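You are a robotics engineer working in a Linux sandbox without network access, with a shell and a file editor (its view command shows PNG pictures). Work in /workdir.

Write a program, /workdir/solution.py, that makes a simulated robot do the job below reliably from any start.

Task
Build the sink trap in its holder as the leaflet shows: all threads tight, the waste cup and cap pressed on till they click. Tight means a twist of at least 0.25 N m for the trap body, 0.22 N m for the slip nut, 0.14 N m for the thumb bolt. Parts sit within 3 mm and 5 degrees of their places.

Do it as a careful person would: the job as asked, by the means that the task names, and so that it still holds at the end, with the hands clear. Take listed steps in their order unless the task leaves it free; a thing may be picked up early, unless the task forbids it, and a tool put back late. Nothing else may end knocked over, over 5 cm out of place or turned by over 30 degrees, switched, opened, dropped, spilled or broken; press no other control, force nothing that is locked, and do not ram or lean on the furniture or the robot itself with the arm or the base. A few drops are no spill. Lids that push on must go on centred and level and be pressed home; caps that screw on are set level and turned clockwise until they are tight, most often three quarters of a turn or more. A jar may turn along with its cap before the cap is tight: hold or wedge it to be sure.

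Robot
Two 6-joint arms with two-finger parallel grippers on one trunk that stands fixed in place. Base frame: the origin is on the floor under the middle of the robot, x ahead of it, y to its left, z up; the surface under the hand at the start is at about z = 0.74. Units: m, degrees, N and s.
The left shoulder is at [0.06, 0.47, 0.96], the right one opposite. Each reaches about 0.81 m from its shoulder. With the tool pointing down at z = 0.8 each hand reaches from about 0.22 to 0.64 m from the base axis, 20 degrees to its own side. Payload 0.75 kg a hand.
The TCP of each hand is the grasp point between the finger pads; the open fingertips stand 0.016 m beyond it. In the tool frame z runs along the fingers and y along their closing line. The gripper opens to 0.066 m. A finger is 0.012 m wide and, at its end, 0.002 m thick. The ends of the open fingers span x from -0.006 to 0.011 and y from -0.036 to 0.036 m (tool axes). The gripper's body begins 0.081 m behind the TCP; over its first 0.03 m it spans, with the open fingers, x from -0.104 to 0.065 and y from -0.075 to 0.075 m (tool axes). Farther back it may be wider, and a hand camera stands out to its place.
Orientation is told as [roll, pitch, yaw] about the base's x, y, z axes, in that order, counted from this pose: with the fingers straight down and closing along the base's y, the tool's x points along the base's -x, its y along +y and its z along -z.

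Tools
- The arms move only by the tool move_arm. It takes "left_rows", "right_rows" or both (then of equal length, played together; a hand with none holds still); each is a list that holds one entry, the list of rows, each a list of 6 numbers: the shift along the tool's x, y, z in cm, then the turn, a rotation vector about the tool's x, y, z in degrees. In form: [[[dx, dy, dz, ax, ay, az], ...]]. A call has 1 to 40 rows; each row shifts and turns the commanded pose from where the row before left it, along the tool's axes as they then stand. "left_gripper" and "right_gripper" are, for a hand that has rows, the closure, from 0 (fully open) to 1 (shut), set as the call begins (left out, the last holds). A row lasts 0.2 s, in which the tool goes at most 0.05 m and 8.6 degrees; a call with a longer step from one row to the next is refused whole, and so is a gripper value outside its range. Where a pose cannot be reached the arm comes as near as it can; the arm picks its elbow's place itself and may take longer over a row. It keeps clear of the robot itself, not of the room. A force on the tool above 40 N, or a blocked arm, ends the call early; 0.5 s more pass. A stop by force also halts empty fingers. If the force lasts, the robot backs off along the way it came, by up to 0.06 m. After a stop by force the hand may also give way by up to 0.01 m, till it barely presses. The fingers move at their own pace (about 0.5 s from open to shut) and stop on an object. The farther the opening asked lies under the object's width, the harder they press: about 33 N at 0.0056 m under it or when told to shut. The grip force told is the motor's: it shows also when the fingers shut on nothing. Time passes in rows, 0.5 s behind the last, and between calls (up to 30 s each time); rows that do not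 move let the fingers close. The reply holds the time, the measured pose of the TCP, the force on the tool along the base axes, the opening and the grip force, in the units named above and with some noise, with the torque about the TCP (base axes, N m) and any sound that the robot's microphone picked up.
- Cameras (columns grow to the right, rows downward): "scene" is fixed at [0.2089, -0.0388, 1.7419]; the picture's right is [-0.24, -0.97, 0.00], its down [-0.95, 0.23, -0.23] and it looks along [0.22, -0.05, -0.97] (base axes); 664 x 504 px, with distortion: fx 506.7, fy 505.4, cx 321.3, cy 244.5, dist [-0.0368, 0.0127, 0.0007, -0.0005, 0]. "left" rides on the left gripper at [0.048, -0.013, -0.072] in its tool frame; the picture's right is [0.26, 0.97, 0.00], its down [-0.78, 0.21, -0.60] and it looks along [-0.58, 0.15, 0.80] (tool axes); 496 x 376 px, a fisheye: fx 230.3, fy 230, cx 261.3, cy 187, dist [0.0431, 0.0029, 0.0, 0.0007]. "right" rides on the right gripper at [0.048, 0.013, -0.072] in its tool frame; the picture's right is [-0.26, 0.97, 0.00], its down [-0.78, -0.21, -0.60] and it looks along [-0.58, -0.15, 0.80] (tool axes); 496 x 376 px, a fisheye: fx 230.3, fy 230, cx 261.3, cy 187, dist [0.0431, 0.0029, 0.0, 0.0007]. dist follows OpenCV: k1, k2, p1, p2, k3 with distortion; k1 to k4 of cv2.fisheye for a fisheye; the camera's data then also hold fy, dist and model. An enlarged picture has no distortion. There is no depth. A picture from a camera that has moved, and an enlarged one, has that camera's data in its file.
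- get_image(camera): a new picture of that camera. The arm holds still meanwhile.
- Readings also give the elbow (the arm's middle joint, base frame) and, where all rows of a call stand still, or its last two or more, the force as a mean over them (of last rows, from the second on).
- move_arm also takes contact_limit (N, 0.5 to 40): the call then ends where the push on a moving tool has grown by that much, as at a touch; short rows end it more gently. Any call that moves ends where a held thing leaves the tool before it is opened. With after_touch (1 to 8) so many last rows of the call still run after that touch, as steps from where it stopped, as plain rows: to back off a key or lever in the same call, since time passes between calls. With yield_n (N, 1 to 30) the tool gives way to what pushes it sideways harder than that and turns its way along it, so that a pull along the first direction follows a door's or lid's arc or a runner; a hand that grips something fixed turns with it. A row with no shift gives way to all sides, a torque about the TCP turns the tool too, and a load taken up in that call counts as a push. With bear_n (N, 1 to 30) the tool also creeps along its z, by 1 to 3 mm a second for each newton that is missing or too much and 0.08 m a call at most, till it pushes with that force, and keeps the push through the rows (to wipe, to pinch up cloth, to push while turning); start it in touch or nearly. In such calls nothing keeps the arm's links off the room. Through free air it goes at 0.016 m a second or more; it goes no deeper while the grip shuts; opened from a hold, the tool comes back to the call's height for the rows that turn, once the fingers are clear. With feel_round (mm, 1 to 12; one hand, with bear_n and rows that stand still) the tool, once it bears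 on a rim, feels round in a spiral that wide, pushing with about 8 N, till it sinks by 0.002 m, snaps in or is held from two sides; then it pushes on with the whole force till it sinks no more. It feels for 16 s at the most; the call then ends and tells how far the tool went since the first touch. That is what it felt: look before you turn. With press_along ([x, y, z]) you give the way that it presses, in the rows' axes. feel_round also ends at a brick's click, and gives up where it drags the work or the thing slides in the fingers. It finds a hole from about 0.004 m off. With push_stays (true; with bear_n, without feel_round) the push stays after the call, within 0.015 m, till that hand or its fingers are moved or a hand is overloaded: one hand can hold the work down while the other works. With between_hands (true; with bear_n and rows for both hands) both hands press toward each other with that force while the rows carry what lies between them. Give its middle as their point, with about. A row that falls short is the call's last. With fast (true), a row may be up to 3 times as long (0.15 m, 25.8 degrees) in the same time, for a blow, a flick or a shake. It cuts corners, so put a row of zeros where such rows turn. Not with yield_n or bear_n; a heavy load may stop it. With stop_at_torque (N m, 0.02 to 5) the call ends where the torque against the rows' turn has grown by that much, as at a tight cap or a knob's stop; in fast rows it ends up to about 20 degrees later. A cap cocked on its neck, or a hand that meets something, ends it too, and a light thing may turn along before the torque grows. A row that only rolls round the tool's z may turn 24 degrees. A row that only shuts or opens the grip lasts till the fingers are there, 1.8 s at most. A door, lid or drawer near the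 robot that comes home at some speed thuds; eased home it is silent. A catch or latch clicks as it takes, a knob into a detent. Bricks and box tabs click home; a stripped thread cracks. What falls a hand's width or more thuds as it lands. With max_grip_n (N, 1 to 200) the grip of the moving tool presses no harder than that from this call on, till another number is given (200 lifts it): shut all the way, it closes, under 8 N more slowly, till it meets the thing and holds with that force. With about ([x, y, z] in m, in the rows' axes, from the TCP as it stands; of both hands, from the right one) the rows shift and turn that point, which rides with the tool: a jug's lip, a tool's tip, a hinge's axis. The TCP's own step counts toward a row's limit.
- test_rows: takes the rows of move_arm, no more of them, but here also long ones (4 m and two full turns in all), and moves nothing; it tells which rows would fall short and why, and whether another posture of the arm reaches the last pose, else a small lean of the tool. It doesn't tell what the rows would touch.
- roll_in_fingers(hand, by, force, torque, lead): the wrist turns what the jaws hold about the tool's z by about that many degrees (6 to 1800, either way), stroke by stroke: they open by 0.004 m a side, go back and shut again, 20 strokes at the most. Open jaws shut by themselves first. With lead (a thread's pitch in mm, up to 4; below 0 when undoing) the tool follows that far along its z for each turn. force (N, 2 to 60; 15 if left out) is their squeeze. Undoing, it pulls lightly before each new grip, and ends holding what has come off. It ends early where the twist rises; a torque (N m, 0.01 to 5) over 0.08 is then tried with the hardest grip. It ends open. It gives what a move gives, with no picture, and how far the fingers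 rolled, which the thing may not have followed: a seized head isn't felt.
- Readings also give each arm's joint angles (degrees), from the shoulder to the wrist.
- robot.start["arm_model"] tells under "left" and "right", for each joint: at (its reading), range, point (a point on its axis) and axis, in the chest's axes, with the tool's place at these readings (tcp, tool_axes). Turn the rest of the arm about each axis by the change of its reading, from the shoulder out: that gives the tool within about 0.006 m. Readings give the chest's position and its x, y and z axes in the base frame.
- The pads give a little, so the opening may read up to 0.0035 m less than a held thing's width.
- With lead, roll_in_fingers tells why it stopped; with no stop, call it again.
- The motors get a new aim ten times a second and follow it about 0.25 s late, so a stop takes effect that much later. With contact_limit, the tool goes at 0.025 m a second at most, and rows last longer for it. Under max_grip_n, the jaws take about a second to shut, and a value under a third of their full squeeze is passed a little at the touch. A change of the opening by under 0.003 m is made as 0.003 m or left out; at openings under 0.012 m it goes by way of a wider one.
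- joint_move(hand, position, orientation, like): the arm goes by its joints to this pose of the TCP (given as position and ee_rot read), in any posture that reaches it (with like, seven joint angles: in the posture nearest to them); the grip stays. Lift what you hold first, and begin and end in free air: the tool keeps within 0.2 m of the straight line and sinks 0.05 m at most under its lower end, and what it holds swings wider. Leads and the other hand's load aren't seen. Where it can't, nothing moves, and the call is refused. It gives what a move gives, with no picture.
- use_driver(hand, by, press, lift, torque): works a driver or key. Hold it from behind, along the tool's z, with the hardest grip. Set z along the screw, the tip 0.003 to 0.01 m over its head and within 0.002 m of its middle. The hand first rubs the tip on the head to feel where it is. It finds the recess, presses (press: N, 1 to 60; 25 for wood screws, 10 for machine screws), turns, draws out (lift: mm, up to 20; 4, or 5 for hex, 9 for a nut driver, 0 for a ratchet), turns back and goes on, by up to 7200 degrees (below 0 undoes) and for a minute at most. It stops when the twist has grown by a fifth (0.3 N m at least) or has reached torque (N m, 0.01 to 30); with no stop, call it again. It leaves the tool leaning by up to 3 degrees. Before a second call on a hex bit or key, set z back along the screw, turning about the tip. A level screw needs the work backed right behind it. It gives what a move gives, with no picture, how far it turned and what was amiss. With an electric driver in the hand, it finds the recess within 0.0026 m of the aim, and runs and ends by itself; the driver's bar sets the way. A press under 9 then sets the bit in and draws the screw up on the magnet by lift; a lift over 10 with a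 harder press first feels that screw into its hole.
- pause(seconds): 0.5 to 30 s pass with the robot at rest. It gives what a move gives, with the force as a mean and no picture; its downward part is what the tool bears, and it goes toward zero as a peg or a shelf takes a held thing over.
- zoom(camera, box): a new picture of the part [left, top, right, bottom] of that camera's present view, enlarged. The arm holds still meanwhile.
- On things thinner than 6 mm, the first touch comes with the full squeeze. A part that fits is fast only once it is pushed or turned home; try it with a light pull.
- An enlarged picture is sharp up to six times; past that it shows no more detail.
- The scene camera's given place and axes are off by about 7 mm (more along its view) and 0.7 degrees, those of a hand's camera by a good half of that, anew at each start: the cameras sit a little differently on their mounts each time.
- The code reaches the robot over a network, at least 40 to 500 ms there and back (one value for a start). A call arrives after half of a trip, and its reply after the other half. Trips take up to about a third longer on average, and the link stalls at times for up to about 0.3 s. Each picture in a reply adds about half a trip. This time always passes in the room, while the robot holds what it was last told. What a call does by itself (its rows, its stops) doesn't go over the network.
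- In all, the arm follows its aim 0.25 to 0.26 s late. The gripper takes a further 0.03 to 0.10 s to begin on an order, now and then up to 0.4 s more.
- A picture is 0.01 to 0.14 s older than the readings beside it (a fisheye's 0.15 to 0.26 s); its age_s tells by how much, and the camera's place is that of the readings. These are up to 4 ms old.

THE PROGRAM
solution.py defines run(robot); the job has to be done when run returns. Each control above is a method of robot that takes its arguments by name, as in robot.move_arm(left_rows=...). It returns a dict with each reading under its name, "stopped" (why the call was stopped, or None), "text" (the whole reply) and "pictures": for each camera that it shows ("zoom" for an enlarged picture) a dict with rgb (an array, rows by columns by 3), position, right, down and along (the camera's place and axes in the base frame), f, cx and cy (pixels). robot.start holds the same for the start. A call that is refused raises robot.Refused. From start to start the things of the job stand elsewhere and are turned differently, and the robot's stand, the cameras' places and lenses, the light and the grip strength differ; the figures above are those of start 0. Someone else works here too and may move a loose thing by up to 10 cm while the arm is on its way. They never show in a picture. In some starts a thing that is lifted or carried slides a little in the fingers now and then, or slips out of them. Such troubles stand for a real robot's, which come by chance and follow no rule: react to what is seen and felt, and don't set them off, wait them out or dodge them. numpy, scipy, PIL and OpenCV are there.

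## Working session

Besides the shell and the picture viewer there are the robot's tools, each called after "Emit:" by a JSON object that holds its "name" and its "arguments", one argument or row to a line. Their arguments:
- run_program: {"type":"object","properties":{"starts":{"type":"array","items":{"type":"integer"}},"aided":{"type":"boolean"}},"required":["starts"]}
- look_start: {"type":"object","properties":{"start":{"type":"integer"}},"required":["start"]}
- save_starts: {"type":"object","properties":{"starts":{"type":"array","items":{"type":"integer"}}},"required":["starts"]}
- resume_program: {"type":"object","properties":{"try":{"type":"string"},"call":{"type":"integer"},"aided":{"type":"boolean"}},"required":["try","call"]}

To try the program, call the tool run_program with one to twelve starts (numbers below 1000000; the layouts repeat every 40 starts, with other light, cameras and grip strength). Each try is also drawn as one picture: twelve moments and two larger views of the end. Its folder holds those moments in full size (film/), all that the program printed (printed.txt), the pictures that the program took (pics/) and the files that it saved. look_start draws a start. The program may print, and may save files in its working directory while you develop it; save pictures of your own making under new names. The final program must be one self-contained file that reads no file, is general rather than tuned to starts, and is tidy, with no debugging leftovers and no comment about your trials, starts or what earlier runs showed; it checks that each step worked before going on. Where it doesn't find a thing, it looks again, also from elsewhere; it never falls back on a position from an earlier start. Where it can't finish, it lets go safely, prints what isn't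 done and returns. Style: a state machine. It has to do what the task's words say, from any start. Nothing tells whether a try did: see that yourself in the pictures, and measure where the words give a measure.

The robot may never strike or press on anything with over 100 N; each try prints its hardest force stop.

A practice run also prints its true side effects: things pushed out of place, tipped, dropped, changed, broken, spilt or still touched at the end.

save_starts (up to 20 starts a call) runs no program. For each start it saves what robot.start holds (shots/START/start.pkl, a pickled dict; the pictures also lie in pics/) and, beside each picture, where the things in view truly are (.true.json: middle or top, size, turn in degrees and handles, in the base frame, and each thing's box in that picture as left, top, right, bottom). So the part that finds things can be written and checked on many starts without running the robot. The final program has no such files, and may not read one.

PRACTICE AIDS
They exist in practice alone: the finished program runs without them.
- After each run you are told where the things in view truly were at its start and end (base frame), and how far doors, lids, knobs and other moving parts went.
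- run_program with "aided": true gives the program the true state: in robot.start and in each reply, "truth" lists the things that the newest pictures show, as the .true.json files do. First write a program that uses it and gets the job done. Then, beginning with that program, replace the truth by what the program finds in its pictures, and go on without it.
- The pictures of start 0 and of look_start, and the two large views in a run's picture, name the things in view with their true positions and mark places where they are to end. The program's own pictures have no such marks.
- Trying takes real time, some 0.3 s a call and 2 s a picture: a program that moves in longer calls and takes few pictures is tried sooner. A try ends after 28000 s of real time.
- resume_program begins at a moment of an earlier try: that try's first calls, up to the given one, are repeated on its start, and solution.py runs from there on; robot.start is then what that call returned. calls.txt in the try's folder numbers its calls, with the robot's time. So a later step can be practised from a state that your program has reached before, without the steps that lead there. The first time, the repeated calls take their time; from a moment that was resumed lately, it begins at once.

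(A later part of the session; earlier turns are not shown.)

```bash
cd /workdir; cat src/a_geometry.py src/b_shapes.py
```

```text
"""Builds the sink trap in its holder, part by part, in the order of the leaflet.

The scene camera finds the board and the loose parts. Each part is then picked and put in under
the eye of a hand camera: outline models are fitted to its pictures, which also tells where the
soft arm really is. The state machine in `Job` runs the steps and recovers from setbacks.

Lengths are metres and angles radians, except in the tables, which are in millimetres and degrees.
Poses are 4 x 4 matrices. A twist is a rotation vector followed by a translation.
"""
from contextlib import suppress
from dataclasses import dataclass
from functools import cache, cached_property, partial
from itertools import permutations, product

import cv2
import numpy as np

MM = 1e-3
DEG = np.pi / 180
UP = np.array([0.0, 0.0, 1.0])


class Setback(Exception):
    """A step did not go as planned."""


# ---------------------------------------------------------------------------------------- geometry

def shift(x=0.0, y=0.0, z=0.0):
    """A translation; array arguments give a stack of them."""
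    offset = np.stack(np.broadcast_arrays(x, y, z), -1)
    pose = np.tile(np.eye(4), offset.shape[:-1] + (1, 1))
    pose[..., :3, 3] = offset
    return pose


def rotation(axis, angle):
    """A turn about a coordinate axis; an array of angles gives a stack of them."""
    i, j = (axis + 1) % 3, (axis + 2) % 3
    pose = np.tile(np.eye(4), np.shape(angle) + (1, 1))
    pose[..., i, i] = pose[..., j, j] = np.cos(angle)
    pose[..., j, i] = np.sin(angle)
    pose[..., i, j] = -np.sin(angle)
    return pose


rx, ry, rz = (partial(rotation, axis) for axis in range(3))
inverse = np.linalg.inv


def norm(vectors):
    return np.linalg.norm(vectors, axis=-1)


def unit(vectors):
    return vectors / (norm(vectors)[..., None] + 1e-12)


def wrap(angle):
    return (angle + np.pi) % (2 * np.pi) - np.pi


def circle(count):
    return np.arange(count) * 2 * np.pi / count


def apply(pose, points):
    """Points (or one point) carried by a pose (or by a stack of poses)."""
    if np.ndim(points) == 1:
        return pose[..., :3, :3] @ points + pose[..., :3, 3]
    return points @ np.swapaxes(pose[..., :3, :3], -1, -2) + pose[..., None, :3, 3]


def twisted(pose, twist, pivot=None):
    """The pose turned about the pivot (its own origin by default) and then shifted."""
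    pivot = pose[:3, 3] if pivot is None else pivot
    motion = np.eye(4)
    motion[:3, :3] = cv2.Rodrigues(np.array(twist[:3], float))[0]
    motion[:3, 3] = pivot - motion[:3, :3] @ pivot + twist[3:]
    return motion @ pose


def twist_between(start, end):
    turn = end[:3, :3] @ start[:3, :3].T
    axis = np.array([turn[2, 1] - turn[1, 2], turn[0, 2] - turn[2, 0], turn[1, 0] - turn[0, 1]]) / 2
    return np.r_[unit(axis) * np.arctan2(norm(axis), (np.trace(turn) - 1) / 2), end[:3, 3] - start[:3, 3]]


def lever(arm):
    """Carries a twist over to a point that lies `arm` from its pivot."""
    matrix = np.eye(6)
    matrix[3:, :3] = np.cross(np.eye(3), arm).T
    return matrix


def yaw_of(pose):
    return np.arctan2(pose[1, 0] - pose[0, 1], pose[0, 0] + pose[1, 1])


def tilt_of(pose):
    return np.arccos(np.clip(pose[..., 2, 2], -1, 1))


def raised(pose, height):
    return shift(z=height) @ pose


def backed(tool, distance):
    return tool @ shift(z=-distance)


def spun_like(pose, other):
    """The pose turned about its own z axis to come nearest to the other."""
    return pose @ rz(yaw_of(inverse(pose) @ other))


# -------------------------------------------------------------------------------------- kinematics

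SHOULDERS = {"left": np.array([0.06, 0.47, 0.9601]), "right": np.array([0.06, -0.47, 0.9601])}
JOINT_SIGNS = {"left": np.array([-1, 1, 1, -1, 1, -1]), "right": np.ones(6)}
JOINT_AXES = (2, 1, 1, 0, 1, 0)
ELBOW_OFFSET, UPPER_ARM, FOREARM, HAND = 0.05955, 0.3, 0.3, 0.1998
LINK_MASSES = np.array([0.0, 0.79, 0.32, 0.41, 0.115, 0.6])
LINK_CENTRES = np.array([(0, 0, 0), (20, 0, 260), (105, 0, 0), (-49, 7, 0), (47, 0, 11), (110, 0, 15)]) * MM
POINTING_DOWN = ry(np.pi)
FLANGE = shift(x=HAND) @ ry(np.pi / 2)
PAD = np.array([3.6, 0.0, 12.0]) * MM  # the point between the fingertips that holds a part


def link_frames(side, joints):
    """The frames of the six links, each with its origin on its joint's axis."""
    q = np.moveaxis(joints, -1, 0)
    frames = [shift(*SHOULDERS[side]) @ rz(q[0])]
    for step in (ry(q[1]), shift(ELBOW_OFFSET, 0, UPPER_ARM) @ ry(q[2] - np.pi / 2),
                 shift(x=FOREARM) @ rx(q[3]), ry(q[4]), rx(q[5])):
        frames.append(frames[-1] @ step)
    return frames


def forward(side, joints):
    return link_frames(side, joints)[-1] @ FLANGE


def backward(side, tool):
    """Joint angles with the elbow up and the wrist bent down; NaN where the pose is out of reach."""
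    wrist = tool[..., :3, 3] - HAND * tool[..., :3, 2] - SHOULDERS[side]
    reach, upper = norm(wrist), np.hypot(ELBOW_OFFSET, UPPER_ARM)
    crank = np.arctan2(ELBOW_OFFSET, UPPER_ARM)
    with np.errstate(invalid="ignore"):
        lift = np.arccos((upper ** 2 + reach ** 2 - FOREARM ** 2) / (2 * upper * reach))
        elbow = np.arccos((reach ** 2 - upper ** 2 - FOREARM ** 2) / (2 * upper * FOREARM)) + crank
    waist = np.arctan2(wrist[..., 1], wrist[..., 0])
    shoulder = np.arctan2(norm(wrist[..., :2]), wrist[..., 2]) - lift - crank
    m = ry(np.pi / 2 - shoulder - elbow) @ rz(-waist) @ tool @ ry(-np.pi / 2)
    return np.stack([waist, shoulder, elbow, np.arctan2(m[..., 1, 0], -m[..., 2, 0]),
                     np.arccos(np.clip(m[..., 0, 0], -1, 1)), np.arctan2(m[..., 0, 1], m[..., 0, 2])], -1)


def jacobian(side, joints, point):
    """The twist of the hand about a point for a unit turn of each joint."""
    frames = link_frames(side, joints)
    axes = np.array([frame[:3, axis] for frame, axis in zip(frames, JOINT_AXES)])
    return np.c_[axes, np.cross(axes, point - np.array(frames)[:, :3, 3])].T


def gravity_torques(side, joints):
    frames = link_frames(side, joints)
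    moments = [mass * apply(frame, centre) for frame, centre, mass in zip(frames, LINK_CENTRES, LINK_MASSES)]
    torques = [(np.cross(sum(moments[j:]) - LINK_MASSES[j:].sum() * frame[..., :3, 3], -9.81 * UP)
                * frame[..., :3, axis]).sum(-1) for j, (frame, axis) in enumerate(zip(frames, JOINT_AXES))]
    return np.stack(torques, -1)


def strain(joints):
    """How awkward a posture is: 0 if easy, infinite if stretched, singular or near a joint's end."""
    waist, shoulder, elbow, roll, bend, spin = np.moveaxis(np.asarray(joints) / DEG, -1, 0)
    allowed = ((abs(waist) < 120) & (shoulder > -70) & (shoulder < 66) & (elbow > 28) & (elbow < 165)
               & (abs(roll) < 162) & (bend > 17) & (bend < 118) & (abs(spin) < 163))
    excess = [(62 - elbow) / 14, (32 - bend) / 10, (abs(roll) - 90) / 50, (abs(spin) - 130) / 40]
    return np.where(allowed, (np.maximum(excess, 0) ** 2).sum(0), np.inf)


def hand_pose(heading, pitch, flip=0.0):
    """The tool with its pad at the origin, leaning by `pitch` to point along `heading`.

    The hand camera rides on the low side, or on the high side with a flip of half a turn.
    """
    return rz(heading) @ ry(-pitch) @ POINTING_DOWN @ rz(flip) @ shift(*-PAD)


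# ------------------------------------------------------------------------------------------ shapes

def rim(radius, z, ripple=0.0, count=72):
    """Points and tangents of a level circle, with twelve flutes if it has a ripple."""
    angle = circle(count) + np.pi / count
    phase = (angle * 6 / np.pi) % 1 - 0.5
    out = np.c_[np.cos(angle), np.sin(angle), 0 * angle]
    points = out * (radius + ripple * (4 * abs(phase) - 1))[:, None] + z * UP
    return points, unit(np.cross(UP, out) * radius + out * (ripple * np.sign(phase) * 24 / np.pi)[:, None])


def frame_line(x0, x1, y0, y1, radius, z, count):
    """Points and tangents of a level rectangle with round corners."""
    centres = [(x1 - radius, y1 - radius, z), (x0 + radius, y1 - radius, z),
               (x0 + radius, y0 + radius, z), (x1 - radius, y0 + radius, z)]
    points, outs = [], []
    for k, centre in enumerate(centres):
        angle = (k + np.r_[0.17, 0.5, 0.83, np.ones(count)]) * np.pi / 2
        along = np.r_[0, 0, 0, (np.arange(count) + 0.5) / count]
        outs.append(np.c_[np.cos(angle), np.sin(angle), 0 * angle])
        points.append(centre + radius * outs[-1] + np.outer(along, np.subtract(centres[(k + 1) % 4], centre)))
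    return np.vstack(points), np.cross(UP, np.vstack(outs))


def square(half, radius, z, count):
    return frame_line(-half, half, -half, half, radius, z, count)


def convex_faces(corners):
    """The planes (normal, distance) that bound the convex hull of a few points."""
    corners = np.array(corners, float)
    a, b, c = corners[np.indices((len(corners),) * 3).reshape(3, -1)]
    normals = unit(np.cross(b - a, c - a))
    planes = np.c_[normals, (normals * a).sum(1)]
    outer = (norm(normals) > 0.5) & ((corners @ normals.T).max(0) < planes[:, 3] + 1e-6)
    return np.unique(planes[outer].round(4), axis=0)


class Shape:
    """A rigid model in millimetres: the edges that show in a picture and the solids behind them.

    lines: (points, tangents) of sharp edges; flanks: (radius, z0, z1) of round walls seen in profile;
    tubes: (bore, radius, z0, z1); boxes: (x0, x1, y0, y1, z0, z1); hulls: planes; kids: (pose, Shape).
    """

    def __init__(self, lines=(), flanks=(), tubes=(), boxes=(), hulls=(), kids=()):
        self.points = np.vstack([np.zeros((0, 3))] + [points for points, _ in lines]) * MM
        self.tangents = np.vstack([np.zeros((0, 3))] + [tangents for _, tangents in lines])
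        self.labels = np.repeat(np.arange(len(lines)), [len(points) for points, _ in lines])
        self.flanks = np.reshape(flanks, (-1, 3)) * MM
        self.tubes = np.reshape(tubes, (-1, 4)) * MM
        self.boxes = np.reshape(boxes, (-1, 3, 2)) * MM
        self.hulls = [planes * (1, 1, 1, MM) for planes in hulls]
        self.hulls += [np.c_[np.r_[-np.eye(3), np.eye(3)], np.r_[-box[:, 0], box[:, 1]]] for box in self.boxes]
        self.kids = kids

    @cached_property
    def skin(self):
        """Points all over the round solids."""
        rings = [rim(radius, z, count=36)[0] for _, radius, z0, z1 in self.tubes
                 for z in np.linspace(z0, z1, 2 + int((z1 - z0) / (6 * MM)))]
        return np.vstack(rings + [apply(pose, kid.skin) for pose, kid in self.kids])

    @cached_property
    def core(self):
        """A few points within the walls: wherever they show in a picture, the part's colour does."""
        return np.vstack([rim((bore + radius) / 2, (z0 + z1) / 2, count=12)[0] for bore, radius, z0, z1 in self.tubes])

    @cached_property
    def bounds(self):
        corners = np.vstack([self.skin if len(self.tubes) else np.zeros((0, 3)), *self.boxes.transpose(0, 2, 1)])
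        return corners.min(0), corners.max(0)

    @cached_property
    def filled(self):
        """The shape without its bores."""
        return Shape(tubes=self.tubes * (0, 1, 1, 1) / MM, kids=self.kids)

    def edges(self, eye):
        """Points, tangents and line labels of all the edges, for a camera at `eye`."""
        points, tangents, labels = [self.points], [self.tangents], [self.labels]
        for radius, z0, z1 in self.flanks:
            heights = np.linspace(z0, z1, max(3, round((z1 - z0) / (1.5 * MM))))
            for side in (1, -1):
                angle = np.arctan2(eye[1], eye[0]) + side * np.arccos(radius / max(radius, norm(eye[:2])))
                points.append(np.outer(heights, UP) + (radius * np.cos(angle), radius * np.sin(angle), 0))
                tangents.append(np.tile(UP, (len(heights), 1)))
                labels.append(np.full(len(heights), 20 + len(labels)))
        for pose, kid in self.kids:
            kid_points, kid_tangents, kid_labels = kid.edges(apply(inverse(pose), eye))
            points.append(apply(pose, kid_points))
            tangents.append(kid_tangents @ pose[:3, :3].T)
            labels.append(kid_labels + 40)
        return np.vstack(points), np.vstack(tangents), np.concatenate(labels)

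    def hides(self, points, eye, inset=0.25 * MM):
        """Which of the points lie behind a solid, seen from `eye`."""
        rays = eye - points + 1e-9
        bore, radius, z0, z1 = self.tubes.T[:, :, None]
        ends = np.sort([(z0 + inset - points[:, 2]) / rays[:, 2], (z1 - inset - points[:, 2]) / rays[:, 2]], 0)
        enter, leave = np.maximum(ends[0], 0), np.minimum(ends[1], 1)
        a, b, c = ((u[:, :2] * v[:, :2]).sum(1) for u, v in ((rays, rays), (rays, points), (points, points)))
        nearest, first, last = ((a * t + 2 * b) * t + c for t in (np.clip(-b / a, enter, leave), enter, leave))
        hidden = ((enter < leave) & (nearest < (radius - inset) ** 2)
                  & (np.maximum(first, last) > (bore + inset) ** 2)).any(0)
        for planes in self.hulls:
            slope = planes[:, :3] @ rays.T + 1e-12
            cross = (planes[:, 3:] - inset - planes[:, :3] @ points.T) / slope
            hidden |= np.where(slope < 0, cross, 0).max(0, initial=0) < np.where(slope > 0, cross, 1).min(0, initial=1)
        for pose, kid in self.kids:
            hidden |= kid.hides(apply(inverse(pose), points), apply(inverse(pose), eye), inset)
        return hidden

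    def distance(self, points):
        """Signed distance of the points from the solids."""
        x, y, z = points.T
        radial = np.hypot(x, y)
        gaps = [(np.maximum(radial - radius, bore - radial), np.maximum(z0 - z, z - z1))
                for bore, radius, z0, z1 in self.tubes]
        gaps += [[np.maximum(low - v, v - high) for v, (low, high) in zip((x, y, z), box)] for box in self.boxes]
        distances = [np.sqrt((np.maximum(gap, 0) ** 2).sum(0)) + np.minimum(np.max(gap, 0), 0) for gap in gaps]
        return np.min(distances + [kid.distance(apply(inverse(pose), points)) for pose, kid in self.kids], 0)


@dataclass(eq=False)
class Thing:
    name: str
    shape: Shape
    pose: np.ndarray


def rims(*sizes):
    return [rim(*size) for size in sizes]


TABLE_TOP = 0.74
BOARD_TOP = TABLE_TOP + 8 * MM
BOARD_OUTLINE = (-175, 105, -265, 265)  # about the holder's place on it
RING_STANDS = ((-45, 125), (-45, -125))
BOARD = Shape(
    lines=[frame_line(*BOARD_OUTLINE, 15, z, 150) for z in (0, -7)],
    boxes=[(-174, 104, -264, 264, -8, 0)])
BOARD_FITTINGS = Shape(boxes=[(-137, -121, -58, -42, 0, 14)] + [
    (x - dx, x + dx, y - dy, y + dy, 0, 7.5) for x, y in RING_STANDS for dx, dy in ((31, 3), (3, 31))])
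HOLDER = Shape(
    lines=[square(65, 6, 9.8, 50), square(30.5, 10, 28.1, 20), square(30.5, 10, 9.8, 20),
           square(24.5, 3, 28.1, 16), square(22.7, 1, 9.8, 16)],
    boxes=[(-64.5, 64.5, -64.5, 64.5, 0, 9.8), (22.7, 30.5, -28, 28, 9.8, 26), (-30.5, -22.7, -28, 28, 9.8, 26),
           (-28, 28, 22.7, 30.5, 9.8, 26), (-28, 28, -30.5, -22.7, 9.8, 26)])
ROBOT_STAND = Shape(boxes=[(-300, 200, -700, 700, 600, 830), (-50, 170, 380, 560, 830, 1010),
                           (-50, 170, -560, -380, 830, 1010)])
LEAFLET = Shape(lines=[frame_line(0, 297, -210, 210, 0.5, 0, 80)], boxes=[(0, 297, -210, 210, -12, -1)])
LEAFLET_PLACE = shift(145 * MM, 0, -7 * MM) @ ry(-63 * DEG)

SEDIMENT_CUP = Shape(
    lines=rims((21, 56), (22.65, 56), (28, 22.2, 0.5), (28, 44, 0.5)) + [square(21.3, 4, 0, 12)],
    flanks=[(24, 45.5, 53.5), (28.35, 23, 42.5)],
    tubes=[(21, 27.5, 22.2, 44), (21, 24, 44, 55), (21, 22.65, 55, 56), (0, 21, 0, 22.2)],
    boxes=[(-21.3, 21.3, -19.3, 19.3, 0, 22.2), (-19.3, 19.3, -21.3, 21.3, 0, 22.2)])
SEALING_RING = Shape(lines=rims((24.5, 0), (24.5, 3.8), (28.5, 0), (28.5, 3.8)), tubes=[(24.5, 28.5, 0, 3.8)])
OUTLET = Shape(lines=rims((15.3, 57.8), (13, 57.8)), flanks=[(15.3, 30.5, 55.5)], tubes=[(13, 15.3, 26, 57.8)])
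TRAP_BODY = Shape(
    lines=rims((28.5, 0), (25.3, 0), (28.5, 52.1), (26.4, 55.1), (19, 68), (16.4, 68)),
    flanks=[(28.5, 1.5, 51), (20, 57.5, 65.5)],
    tubes=[(25.3, 28.5, 0, 52.1), (16.4, 26.4, 52, 55.1), (16.4, 20, 55, 67), (16.4, 19, 67, 68)],
    kids=[(shift(z=36 * MM) @ ry(np.pi / 2), OUTLET)])
DIP_TUBE = Shape(
    lines=rims((12.9, 0), (14.6, 0), (15.85, 1.5), (15.85, 93.5), (14.6, 95), (12.9, 95)),
    flanks=[(15.85, 2.5, 92.5)],
    tubes=[(12.9, 15.85, 1.5, 93.5), (12.9, 14.6, 0, 95)])
RED_WASHER = Shape(lines=rims((17.2, 0), (17.2, 7), (20, 0), (20, 7)), tubes=[(17.2, 20, 0, 7)])
SLIP_NUT = Shape(
    lines=rims((24.1, 0, 0.5), (24.1, 20, 0.5), (16.1, 20, 0.25), (20.5, 0)),
    flanks=[(24.45, 1.5, 18.5)],
    tubes=[(20.5, 23.6, 0, 20), (16.35, 21, 17, 20)])
WASTE_CUP = Shape(
    lines=rims((19.8, 0), (28.5, 15.2), (28.5, 38), (22.6, 41), (20.5, 41)),
    flanks=[(19.8, 1.5, 12.5), (28.5, 15.5, 36.5)],
    tubes=[(16, 19.8, 0, 15.2), (20.5, 28.5, 15.2, 38), (20.5, 22.6, 38, 41), (0, 22, 15, 18)])
STRAINER = Shape(
    lines=rims((30, 17), (18.3, 17), (30, 15), (19, 0)),
    flanks=[(19, 1.5, 13.5)],
    tubes=[(18.3, 30, 15, 17), (18.3, 19, 0, 15), (0, 19, 0, 2)])
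THUMB_BOLT = Shape(
    lines=[rim(*size, count=32) for size in ((9.6, 12), (9.6, 40), (8, 42), (2, 0))],
    flanks=[(9.6, 12.5, 38.5), (2.9, 2.5, 9.5)],
    tubes=[(0, 9.6, 12, 40), (0, 8, 40, 42), (0, 2.9, 1, 12)])
WASTE_CAP = Shape(
    lines=rims((21, 0), (21, 11.2)),
    flanks=[(21, 1.5, 8.5)],
    tubes=[(0, 21, 0, 11.2), (0, 15, 11.2, 12.5), (0, 6, 12.5, 13.8)])

FINGER_FACES = convex_faces([
    (-1, 0, 16), (8, 0, 16), (-1, 3, 16), (8, 3, 16), (-24.5, 6.5, -48), (31.5, 6.5, -48), (-7, 13.4, -12),
    (14.3, 13.4, -12), (-14, 27, -40), (21, 27, -40), (-20, 7, -81), (27, 7, -81), (-18, 26, -81), (25, 26, -81)])


def gripper_shape(width):
    finger = FINGER_FACES + np.outer(FINGER_FACES[:, 1] * width / 2 / MM + 1, (0, 0, 0, 1))
    return Shape(hulls=[finger, finger * (1, -1, 1, 1)], boxes=[(-22, 24, -75, 75, -115, -81)])


# Balls (x, y, z, radius) that stand in for the hand when paths are checked.
FINGER_BALLS = np.array([
    (-1, 0.5, 16, 0), (8, 0.5, 16, 0), (-1, 3, 16, 0), (8, 3, 16, 0), (-1, 4.5, 5, 3.5), (8, 4.5, 5, 3.5),
    (-3.5, 7.5, -7, 5.5), (11, 7.5, -7, 5.5), (-7, 12, -23, 8.5), (14, 12, -23, 8.5),
    (-11, 18, -43, 13), (18, 18, -43, 13), (-8, 19, -66, 15), (15, 19, -66, 15)]) * MM
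PALM_BALLS = np.array(
    [(x, y, -97, 26) for x in (-8, 10) for y in (-58, -20, 20, 58)]
    + [(x, y, z, 26) for x in (-88, -52) for y in (-10, 10) for z in (-96, -124)]
    + [(50, y, z, 22) for y in (-16, 16) for z in (-78, -102)]
    + [(0, 0, z, 46) for z in (-140, -175, -210)]) * MM
LINK_RADIUS = 50 * MM


def hand_balls(width):
    finger = FINGER_BALLS + (0, width / 2, 0, 0)
    return np.vstack([finger, finger * (1, -1, 1, 1), PALM_BALLS])


def link_balls(side, joints):
    """Centres of the balls along the forearm and the upper arm."""
    frames = link_frames(side, joints)
    along = np.linspace(0.15, 1, 6)[:, None]
    return np.concatenate([apply(frames[2], (1 - along) * (FOREARM, 0, 0)),
                           apply(frames[1], along[4:] * (ELBOW_OFFSET, 0, UPPER_ARM))], -2)


class Balls:
    """A shape made of balls, for distances alone."""

    def __init__(self, centres, radii):
        self.centres, self.radii = centres, radii
        self.bounds = (centres - radii[:, None]).min(0), (centres + radii[:, None]).max(0)

    def distance(self, points):
        squares = (points ** 2).sum(1)[:, None] - 2 * points @ self.centres.T + (self.centres ** 2).sum(1)
        return (np.sqrt(abs(squares)) - self.radii).min(1)
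```

```bash
cd /workdir; cat src/c_vision.py
```

```text
# ------------------------------------------------------------------------------------------ vision

RANDOM = np.random.default_rng(0)
EDGE_BINS = 8
SURE_FIT, GOOD_FIT, FAIR_FIT, POOR_FIT = 0.78, 0.66, 0.5, 0.35


class View:
    """A picture without distortion, and the pose of the camera that took it."""

    def __init__(self, rgb, focal, centre, pose):
        self.rgb = np.ascontiguousarray(rgb)
        self.focal, self.centre, self.pose = focal, np.array(centre, float), pose
        self.size = np.array(self.rgb.shape[1::-1])

    @classmethod
    def of(cls, picture):
        left, _, right = np.linalg.svd(np.array([picture[axis] for axis in ("right", "down", "along")]).T)
        pose = shift(*picture["position"])
        pose[:3, :3] = left @ right
        return cls(picture["rgb"], picture["f"], (picture["cx"], picture["cy"]), pose)

    @property
    def eye(self):
        return self.pose[:3, 3]

    @property
    def projection(self):
        """Turns a direction in the base frame into homogeneous pixels."""
        lens = np.array([[self.focal, 0, self.centre[0]], [0, self.focal, self.centre[1]], [0, 0, 1]])
        return lens @ self.pose[:3, :3].T

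    def pixels(self, points):
        """Where the points show; those behind the camera come to lie far outside the picture."""
        image = (points - self.eye) @ self.projection.T
        return np.where(image[..., 2:] > 5 * MM, image[..., :2] / np.maximum(image[..., 2:], 5 * MM), -1e4)

    def shows(self, pixels, border=5):
        return ((pixels > border) & (pixels < self.size - border)).all(-1)

    def on_level(self, pixels, z):
        rays = np.c_[pixels, np.ones(len(pixels))] @ inverse(self.projection).T
        return self.eye + rays * (z - self.eye[2]) / rays[:, 2:]

    def normals(self, points, tangents):
        along = unit(self.pixels(points + 0.1 * MM * tangents) - self.pixels(points))
        return np.c_[along[:, 1], -along[:, 0]]

    def motion(self, points, pivot):
        """How the points move in the picture for each component of a twist about the pivot."""
        axes = self.pose[:3, :3].T
        local = (points - self.eye) @ axes.T
        depth = np.maximum(local[:, 2, None, None], 5 * MM)
        slide = self.focal * (axes[:2] - local[:, :2, None] / depth * axes[2]) / depth
        return np.concatenate([np.cross((points - pivot)[:, None], slide), slide], 2)

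    @cached_property
    def colours(self):
        return self.rgb.astype(np.float32)

    def profiles(self, pixels, normals, offsets):
        """The colours along short lines across an edge, averaged along it."""
        lines = pixels[:, None] + offsets[:, None] * normals[:, None]
        along = normals[:, None, ::-1] * (-1, 1)
        return sum(cv2.remap(self.colours, (lines + step * along).astype(np.float32), None, cv2.INTER_CUBIC,
                             borderMode=cv2.BORDER_REPLICATE) for step in range(-2, 3)) / 5

    def edges_near(self, pixels, normals, reach):
        """Offsets and strengths of the four clearest edges within `reach` pixels along each normal."""
        offsets = np.arange(-reach - 1, reach + 1.01, 0.5)
        profiles = self.profiles(pixels, normals, offsets)
        slope = norm(profiles[:, 3:] - profiles[:, :-3]) / 1.5
        before, here, after = slope[:, :-2], slope[:, 1:-1], slope[:, 2:]
        strength = np.where((here > before) & (here >= after), here, 0)
        place = offsets[1:-4] + 0.75 + 0.25 * (before - after) / np.minimum(before - 2 * here + after, -1e-6)
        best = np.argsort(-strength, 1)[:, :4]
        return np.take_along_axis(place, best, 1), np.take_along_axis(strength, best, 1)

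    @cached_property
    def grain(self):
        """The strength of the edges that noise alone makes."""
        angles = circle(300)
        spots = RANDOM.uniform(0.2, 0.8, (300, 2)) * self.size
        return 1.5 * np.percentile(self.edges_near(spots, np.c_[np.cos(angles), np.sin(angles)], 3)[1][:, 0], 25)

    @cached_property
    def masks(self):
        """Which pixels may show a thing of each colour."""
        red, green, blue = np.log(cv2.GaussianBlur(self.colours, (0, 0), 1.0).transpose(2, 0, 1) + 6)
        bright = np.maximum(np.maximum(red, green), blue)
        masks = {"blue": blue - red > 0.3, "red": red - green > 0.6,
                 "gold": (green - blue > 0.5) & (red - green < 0.6),
                 "black": bright < np.percentile(bright[::8, ::8], 80) - 0.75}
        masks["pale"] = ~(masks["blue"] | masks["red"] | masks["gold"])
        return masks

    @cached_property
    def edge_map(self):
        """The edge pixels, and the direction across the edge at every pixel."""
        smooth = cv2.GaussianBlur(self.colours, (0, 0), 1.0)
        dx, dy = cv2.Sobel(smooth, cv2.CV_32F, 1, 0), cv2.Sobel(smooth, cv2.CV_32F, 0, 1)
        xx, yy, xy = (np.einsum("ijk,ijk->ij", a, b) for a, b in ((dx, dx), (dy, dy), (dx, dy)))
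        angle, strength = np.arctan2(2 * xy, xx - yy) / 2, np.sqrt(xx + yy)
        slopes = [(strength * component(angle)).astype(np.int16) for component in (np.cos, np.sin)]
        return cv2.Canny(*slopes, 20, 36, L2gradient=True) > 0, angle

    @cached_property
    def edge_distances(self):
        """For each of a few directions, how far every pixel is from an edge that runs that way."""
        edges, angle = self.edge_map
        maps = []
        for direction in circle(EDGE_BINS) / 2:
            free = np.ones(edges.shape, np.uint8)
            free[edges] = abs(np.cos(angle[edges] - direction)) < 0.94
            maps.append(np.minimum(cv2.distanceTransform(free, cv2.DIST_L2, 3) * 4, 255).astype(np.uint8))
        return np.array(maps)

    def index(self, pixels):
        """Places of pixels (points, 2, ...) in the flattened picture."""
        whole = np.rint(pixels).astype(np.int32)
        return whole[:, 1] * np.int32(self.size[0]) + whole[:, 0]

    def closeness(self, indices, normals, tolerance):
        """Over points (rows), the sum of: 1 on a matching edge, falling to 0 at `tolerance` pixels off."""
        bins = np.rint(np.arctan2(normals[:, 1], normals[:, 0]) / np.pi * EDGE_BINS).astype(np.int32) % EDGE_BINS
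        distances = self.edge_distances.take(indices + bins[:, None] * np.int32(self.size.prod()), mode="clip")
        limit = np.uint8(min(4 * tolerance, 255))
        return len(normals) - np.minimum(distances, limit).sum(0, np.int32) / limit


def hidden(points, eye, things):
    mask = np.zeros(len(points), bool)
    for thing in things:
        back = inverse(thing.pose)
        mask[~mask] = thing.shape.hides(apply(back, points[~mask]), apply(back, eye))
    return mask


def outline(view, things, blockers, spacing):
    """Points and tangents of the things' edges that show in the view, and the index of their owners."""
    found = []
    for index, thing in enumerate(things):
        points, tangents, labels = thing.shape.edges(apply(inverse(thing.pose), view.eye))
        points = apply(thing.pose, points)
        pixels = view.pixels(points)
        keep = np.flatnonzero(view.shows(pixels))
        cells = (pixels[keep] // spacing).astype(int) @ (1, 1000) + labels[keep] * 1000 ** 2
        keep = keep[np.unique(cells, return_index=True)[1]]
        found.append((points[keep], tangents[keep] @ thing.pose[:3, :3].T, np.full(len(keep), index)))
    points, tangents, owners = (np.concatenate(column) for column in zip(*found))
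    keep = ~hidden(points, view.eye, [*things, *blockers])
    return points[keep], tangents[keep], owners[keep]


@dataclass
class Freedom:
    """A way in which some things may be off together: by the twist root @ (unit normal) about the pivot."""
    things: list
    pivot: np.ndarray
    root: np.ndarray

    @classmethod
    def within(cls, things, frame, degrees, millimetres):
        """Standard deviations about and along the axes of a frame."""
        sigmas = np.r_[np.broadcast_to(degrees, 3) * DEG, np.broadcast_to(millimetres, 3) * MM]
        return cls(things, frame[:3, 3], np.kron(np.eye(2), frame[:3, :3]) * sigmas)


class Fit:
    """Lays the outlines of things on the edges of a view, moving them within their freedoms.

    Earlier freedoms carry the later ones along. The things keep their poses; see `placed`.
    """

    def __init__(self, view, things, blockers, freedoms):
        self.view, self.things, self.blockers, self.freedoms = view, things, blockers, freedoms
        self.state = np.zeros((len(freedoms), 6))
        self.spread = np.eye(self.state.size)
        self.owners, self.weights = np.zeros(0, int), np.zeros(0)

    def motion(self, thing, among=slice(None)):
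        motion = np.eye(4)
        for freedom, state in list(zip(self.freedoms, self.state))[among][::-1]:
            if thing in freedom.things:
                motion = twisted(motion, freedom.root @ state, freedom.pivot)
        return motion

    def placed(self, thing, among=slice(None)):
        return self.motion(thing, among) @ thing.pose

    def sample(self, spacing):
        """Picks the edge points that show at present; they are kept in their owners' own frames."""
        things, blockers = ([Thing(t.name, t.shape, self.placed(t)) for t in group]
                            for group in (self.things, self.blockers))
        points, tangents, self.owners = outline(self.view, things, blockers, spacing)
        back = inverse(np.array([thing.pose for thing in things]))[self.owners]
        self.samples = back @ np.stack([np.c_[points, np.ones(len(points))], np.c_[tangents, 0 * self.owners]], 2)

    def project(self):
        """Pixels and normals of the samples, and how they move with the state of each freedom."""
        poses = np.array([self.placed(thing) for thing in self.things])
        points, tangents = (poses[self.owners, :3] @ self.samples).transpose(2, 0, 1)
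        motions = []
        for k, freedom in enumerate(self.freedoms):
            pivot = apply(self.motion(freedom.things[0], slice(k + 1)), freedom.pivot)
            moved = np.array([thing in freedom.things for thing in self.things])[self.owners]
            motions.append(self.view.motion(points, pivot) @ freedom.root * moved[:, None, None])
        return self.view.pixels(points), self.view.normals(points, tangents), motions

    def hunt(self, k, rounds=7, spacing=11, scale=1.0):
        """A coarse random search over one freedom that narrows round by round."""
        for step in range(rounds):
            if step % 3 == 0:
                self.sample(spacing)
            pixels, normals, motions = self.project()
            moved = np.flatnonzero(motions[k].any((1, 2)))
            if len(moved) < 4 or scale * np.percentile(norm(motions[k][moved]), 90) < 1:
                return
            trials = RANDOM.standard_normal((1200, 6), np.float32) * np.float32(scale) * self.freedoms[k].root.any(0)
            trials[0] = 0
            motion = motions[k][moved].astype(np.float32)
            tolerance = max(2.5, 0.5 * scale * np.median(norm(motion)))
            spots = pixels[moved, :, None].astype(np.float32) + motion @ trials.T
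            score = self.view.closeness(self.view.index(spots), normals[moved], tolerance)
            self.state[k] += trials[np.argsort(norm(self.state[k] + trials) ** 2 / 2 - score)[:8]].mean(0)
            scale *= 0.65

    def refine(self, spacing=4):
        """Least squares on the nearby edges, each weighted by how clear and how near it is."""
        self.sample(spacing)
        self.weights = np.zeros(len(self.owners))
        if not len(self.owners):
            return self
        for reach, sigma in ((5, 2.0), (3, 1.0), (3, 0.6)):
            pixels, normals, motions = self.project()
            slopes = np.einsum("nk,nkj->nj", normals, np.concatenate(motions, 2))
            offsets, strength = self.view.edges_near(pixels, normals, reach)
            clear = np.maximum(strength - self.view.grain, 0) / (strength + 3)
            step, gain = np.zeros(self.state.size), 1 / (6 * sigma ** 2)
            for _ in range(6):
                match = clear * np.exp(-((offsets - (slopes @ step)[:, None]) / sigma) ** 2 / 2)
                match /= match.sum(1, keepdims=True) + 0.1
                self.weights = match.sum(1)
                self.spread = inverse(gain * (slopes.T * self.weights) @ slopes + np.eye(len(step)))
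                step = self.spread @ (gain * slopes.T @ (match * offsets).sum(1) - self.state.ravel())
            self.state += step.reshape(-1, 6)
        return self

    def quality(self, things=None):
        """The share of the (given) things' outlines that lies on edges; 0 if hardly any is in view."""
        chosen = np.array([things is None or thing in things for thing in self.things])[self.owners]
        return self.weights[chosen].sum() / max(chosen.sum(), 20)

    def evidence(self):
        """How much more of the outlines lies on edges than would by chance."""
        return (self.weights - POOR_FIT).sum()


def finger_mount(view, mount, width):
    """The hand camera's true pose in the tool frame, from the fingers' straight edges; None if unseen."""
    lines = [((-0.86, 0, 16), (-24.5, 6.56, -48), np.linspace(0.04, 0.6, 16), -1),
             ((8, 3.04, 16), (14.3, 13.36, -12), np.linspace(0.06, 0.8, 12), 1),
             ((8, 0, 16), (-0.86, 0, 16), np.linspace(0.25, 0.75, 3), -1)]
    points, tangents = [], []
    for side in (1, -1):
        for start, end, along, bright_side in lines:
            start, end = (np.array([start, end]) * MM + (0, width / 2, 0)) * (1, side, 1)
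            points += list(start + np.outer(along, end - start))
            tangents += [unit(end - start) * side * bright_side] * len(along)
    points, tangents = np.array(points), np.array(tangents)
    prior = np.diag(1 / np.r_[[0.3 * DEG] * 3, [4 * MM] * 3] ** 2)
    view.pose, total = mount, np.zeros(6)
    for reach in (40, 25, 15, 8, 4, 3):
        normals, offsets = view.normals(points, tangents), np.arange(-reach - 2, reach + 2.01, 0.25)
        light = np.log(np.maximum(view.profiles(view.pixels(points), normals, offsets).max(2), 0) + 30)
        rise = light[:, 12:] - light[:, :-12]
        found, seen = offsets[6:-6][rise.argmax(1)], rise.max(1) > 0.2
        slopes, step = -np.einsum("nk,nkj->nj", normals, view.motion(points, view.eye)), np.zeros(6)
        for _ in range(8):
            weighted = slopes.T * seen / (1 + ((found - slopes @ step) * 5 / reach) ** 2)
            step = np.linalg.solve(weighted @ slopes + prior, weighted @ found - prior @ total)
        view.pose, total = twisted(view.pose, step), total + step
    return view.pose if np.mean(seen & (abs(found) < 1)) > 0.7 else None
```

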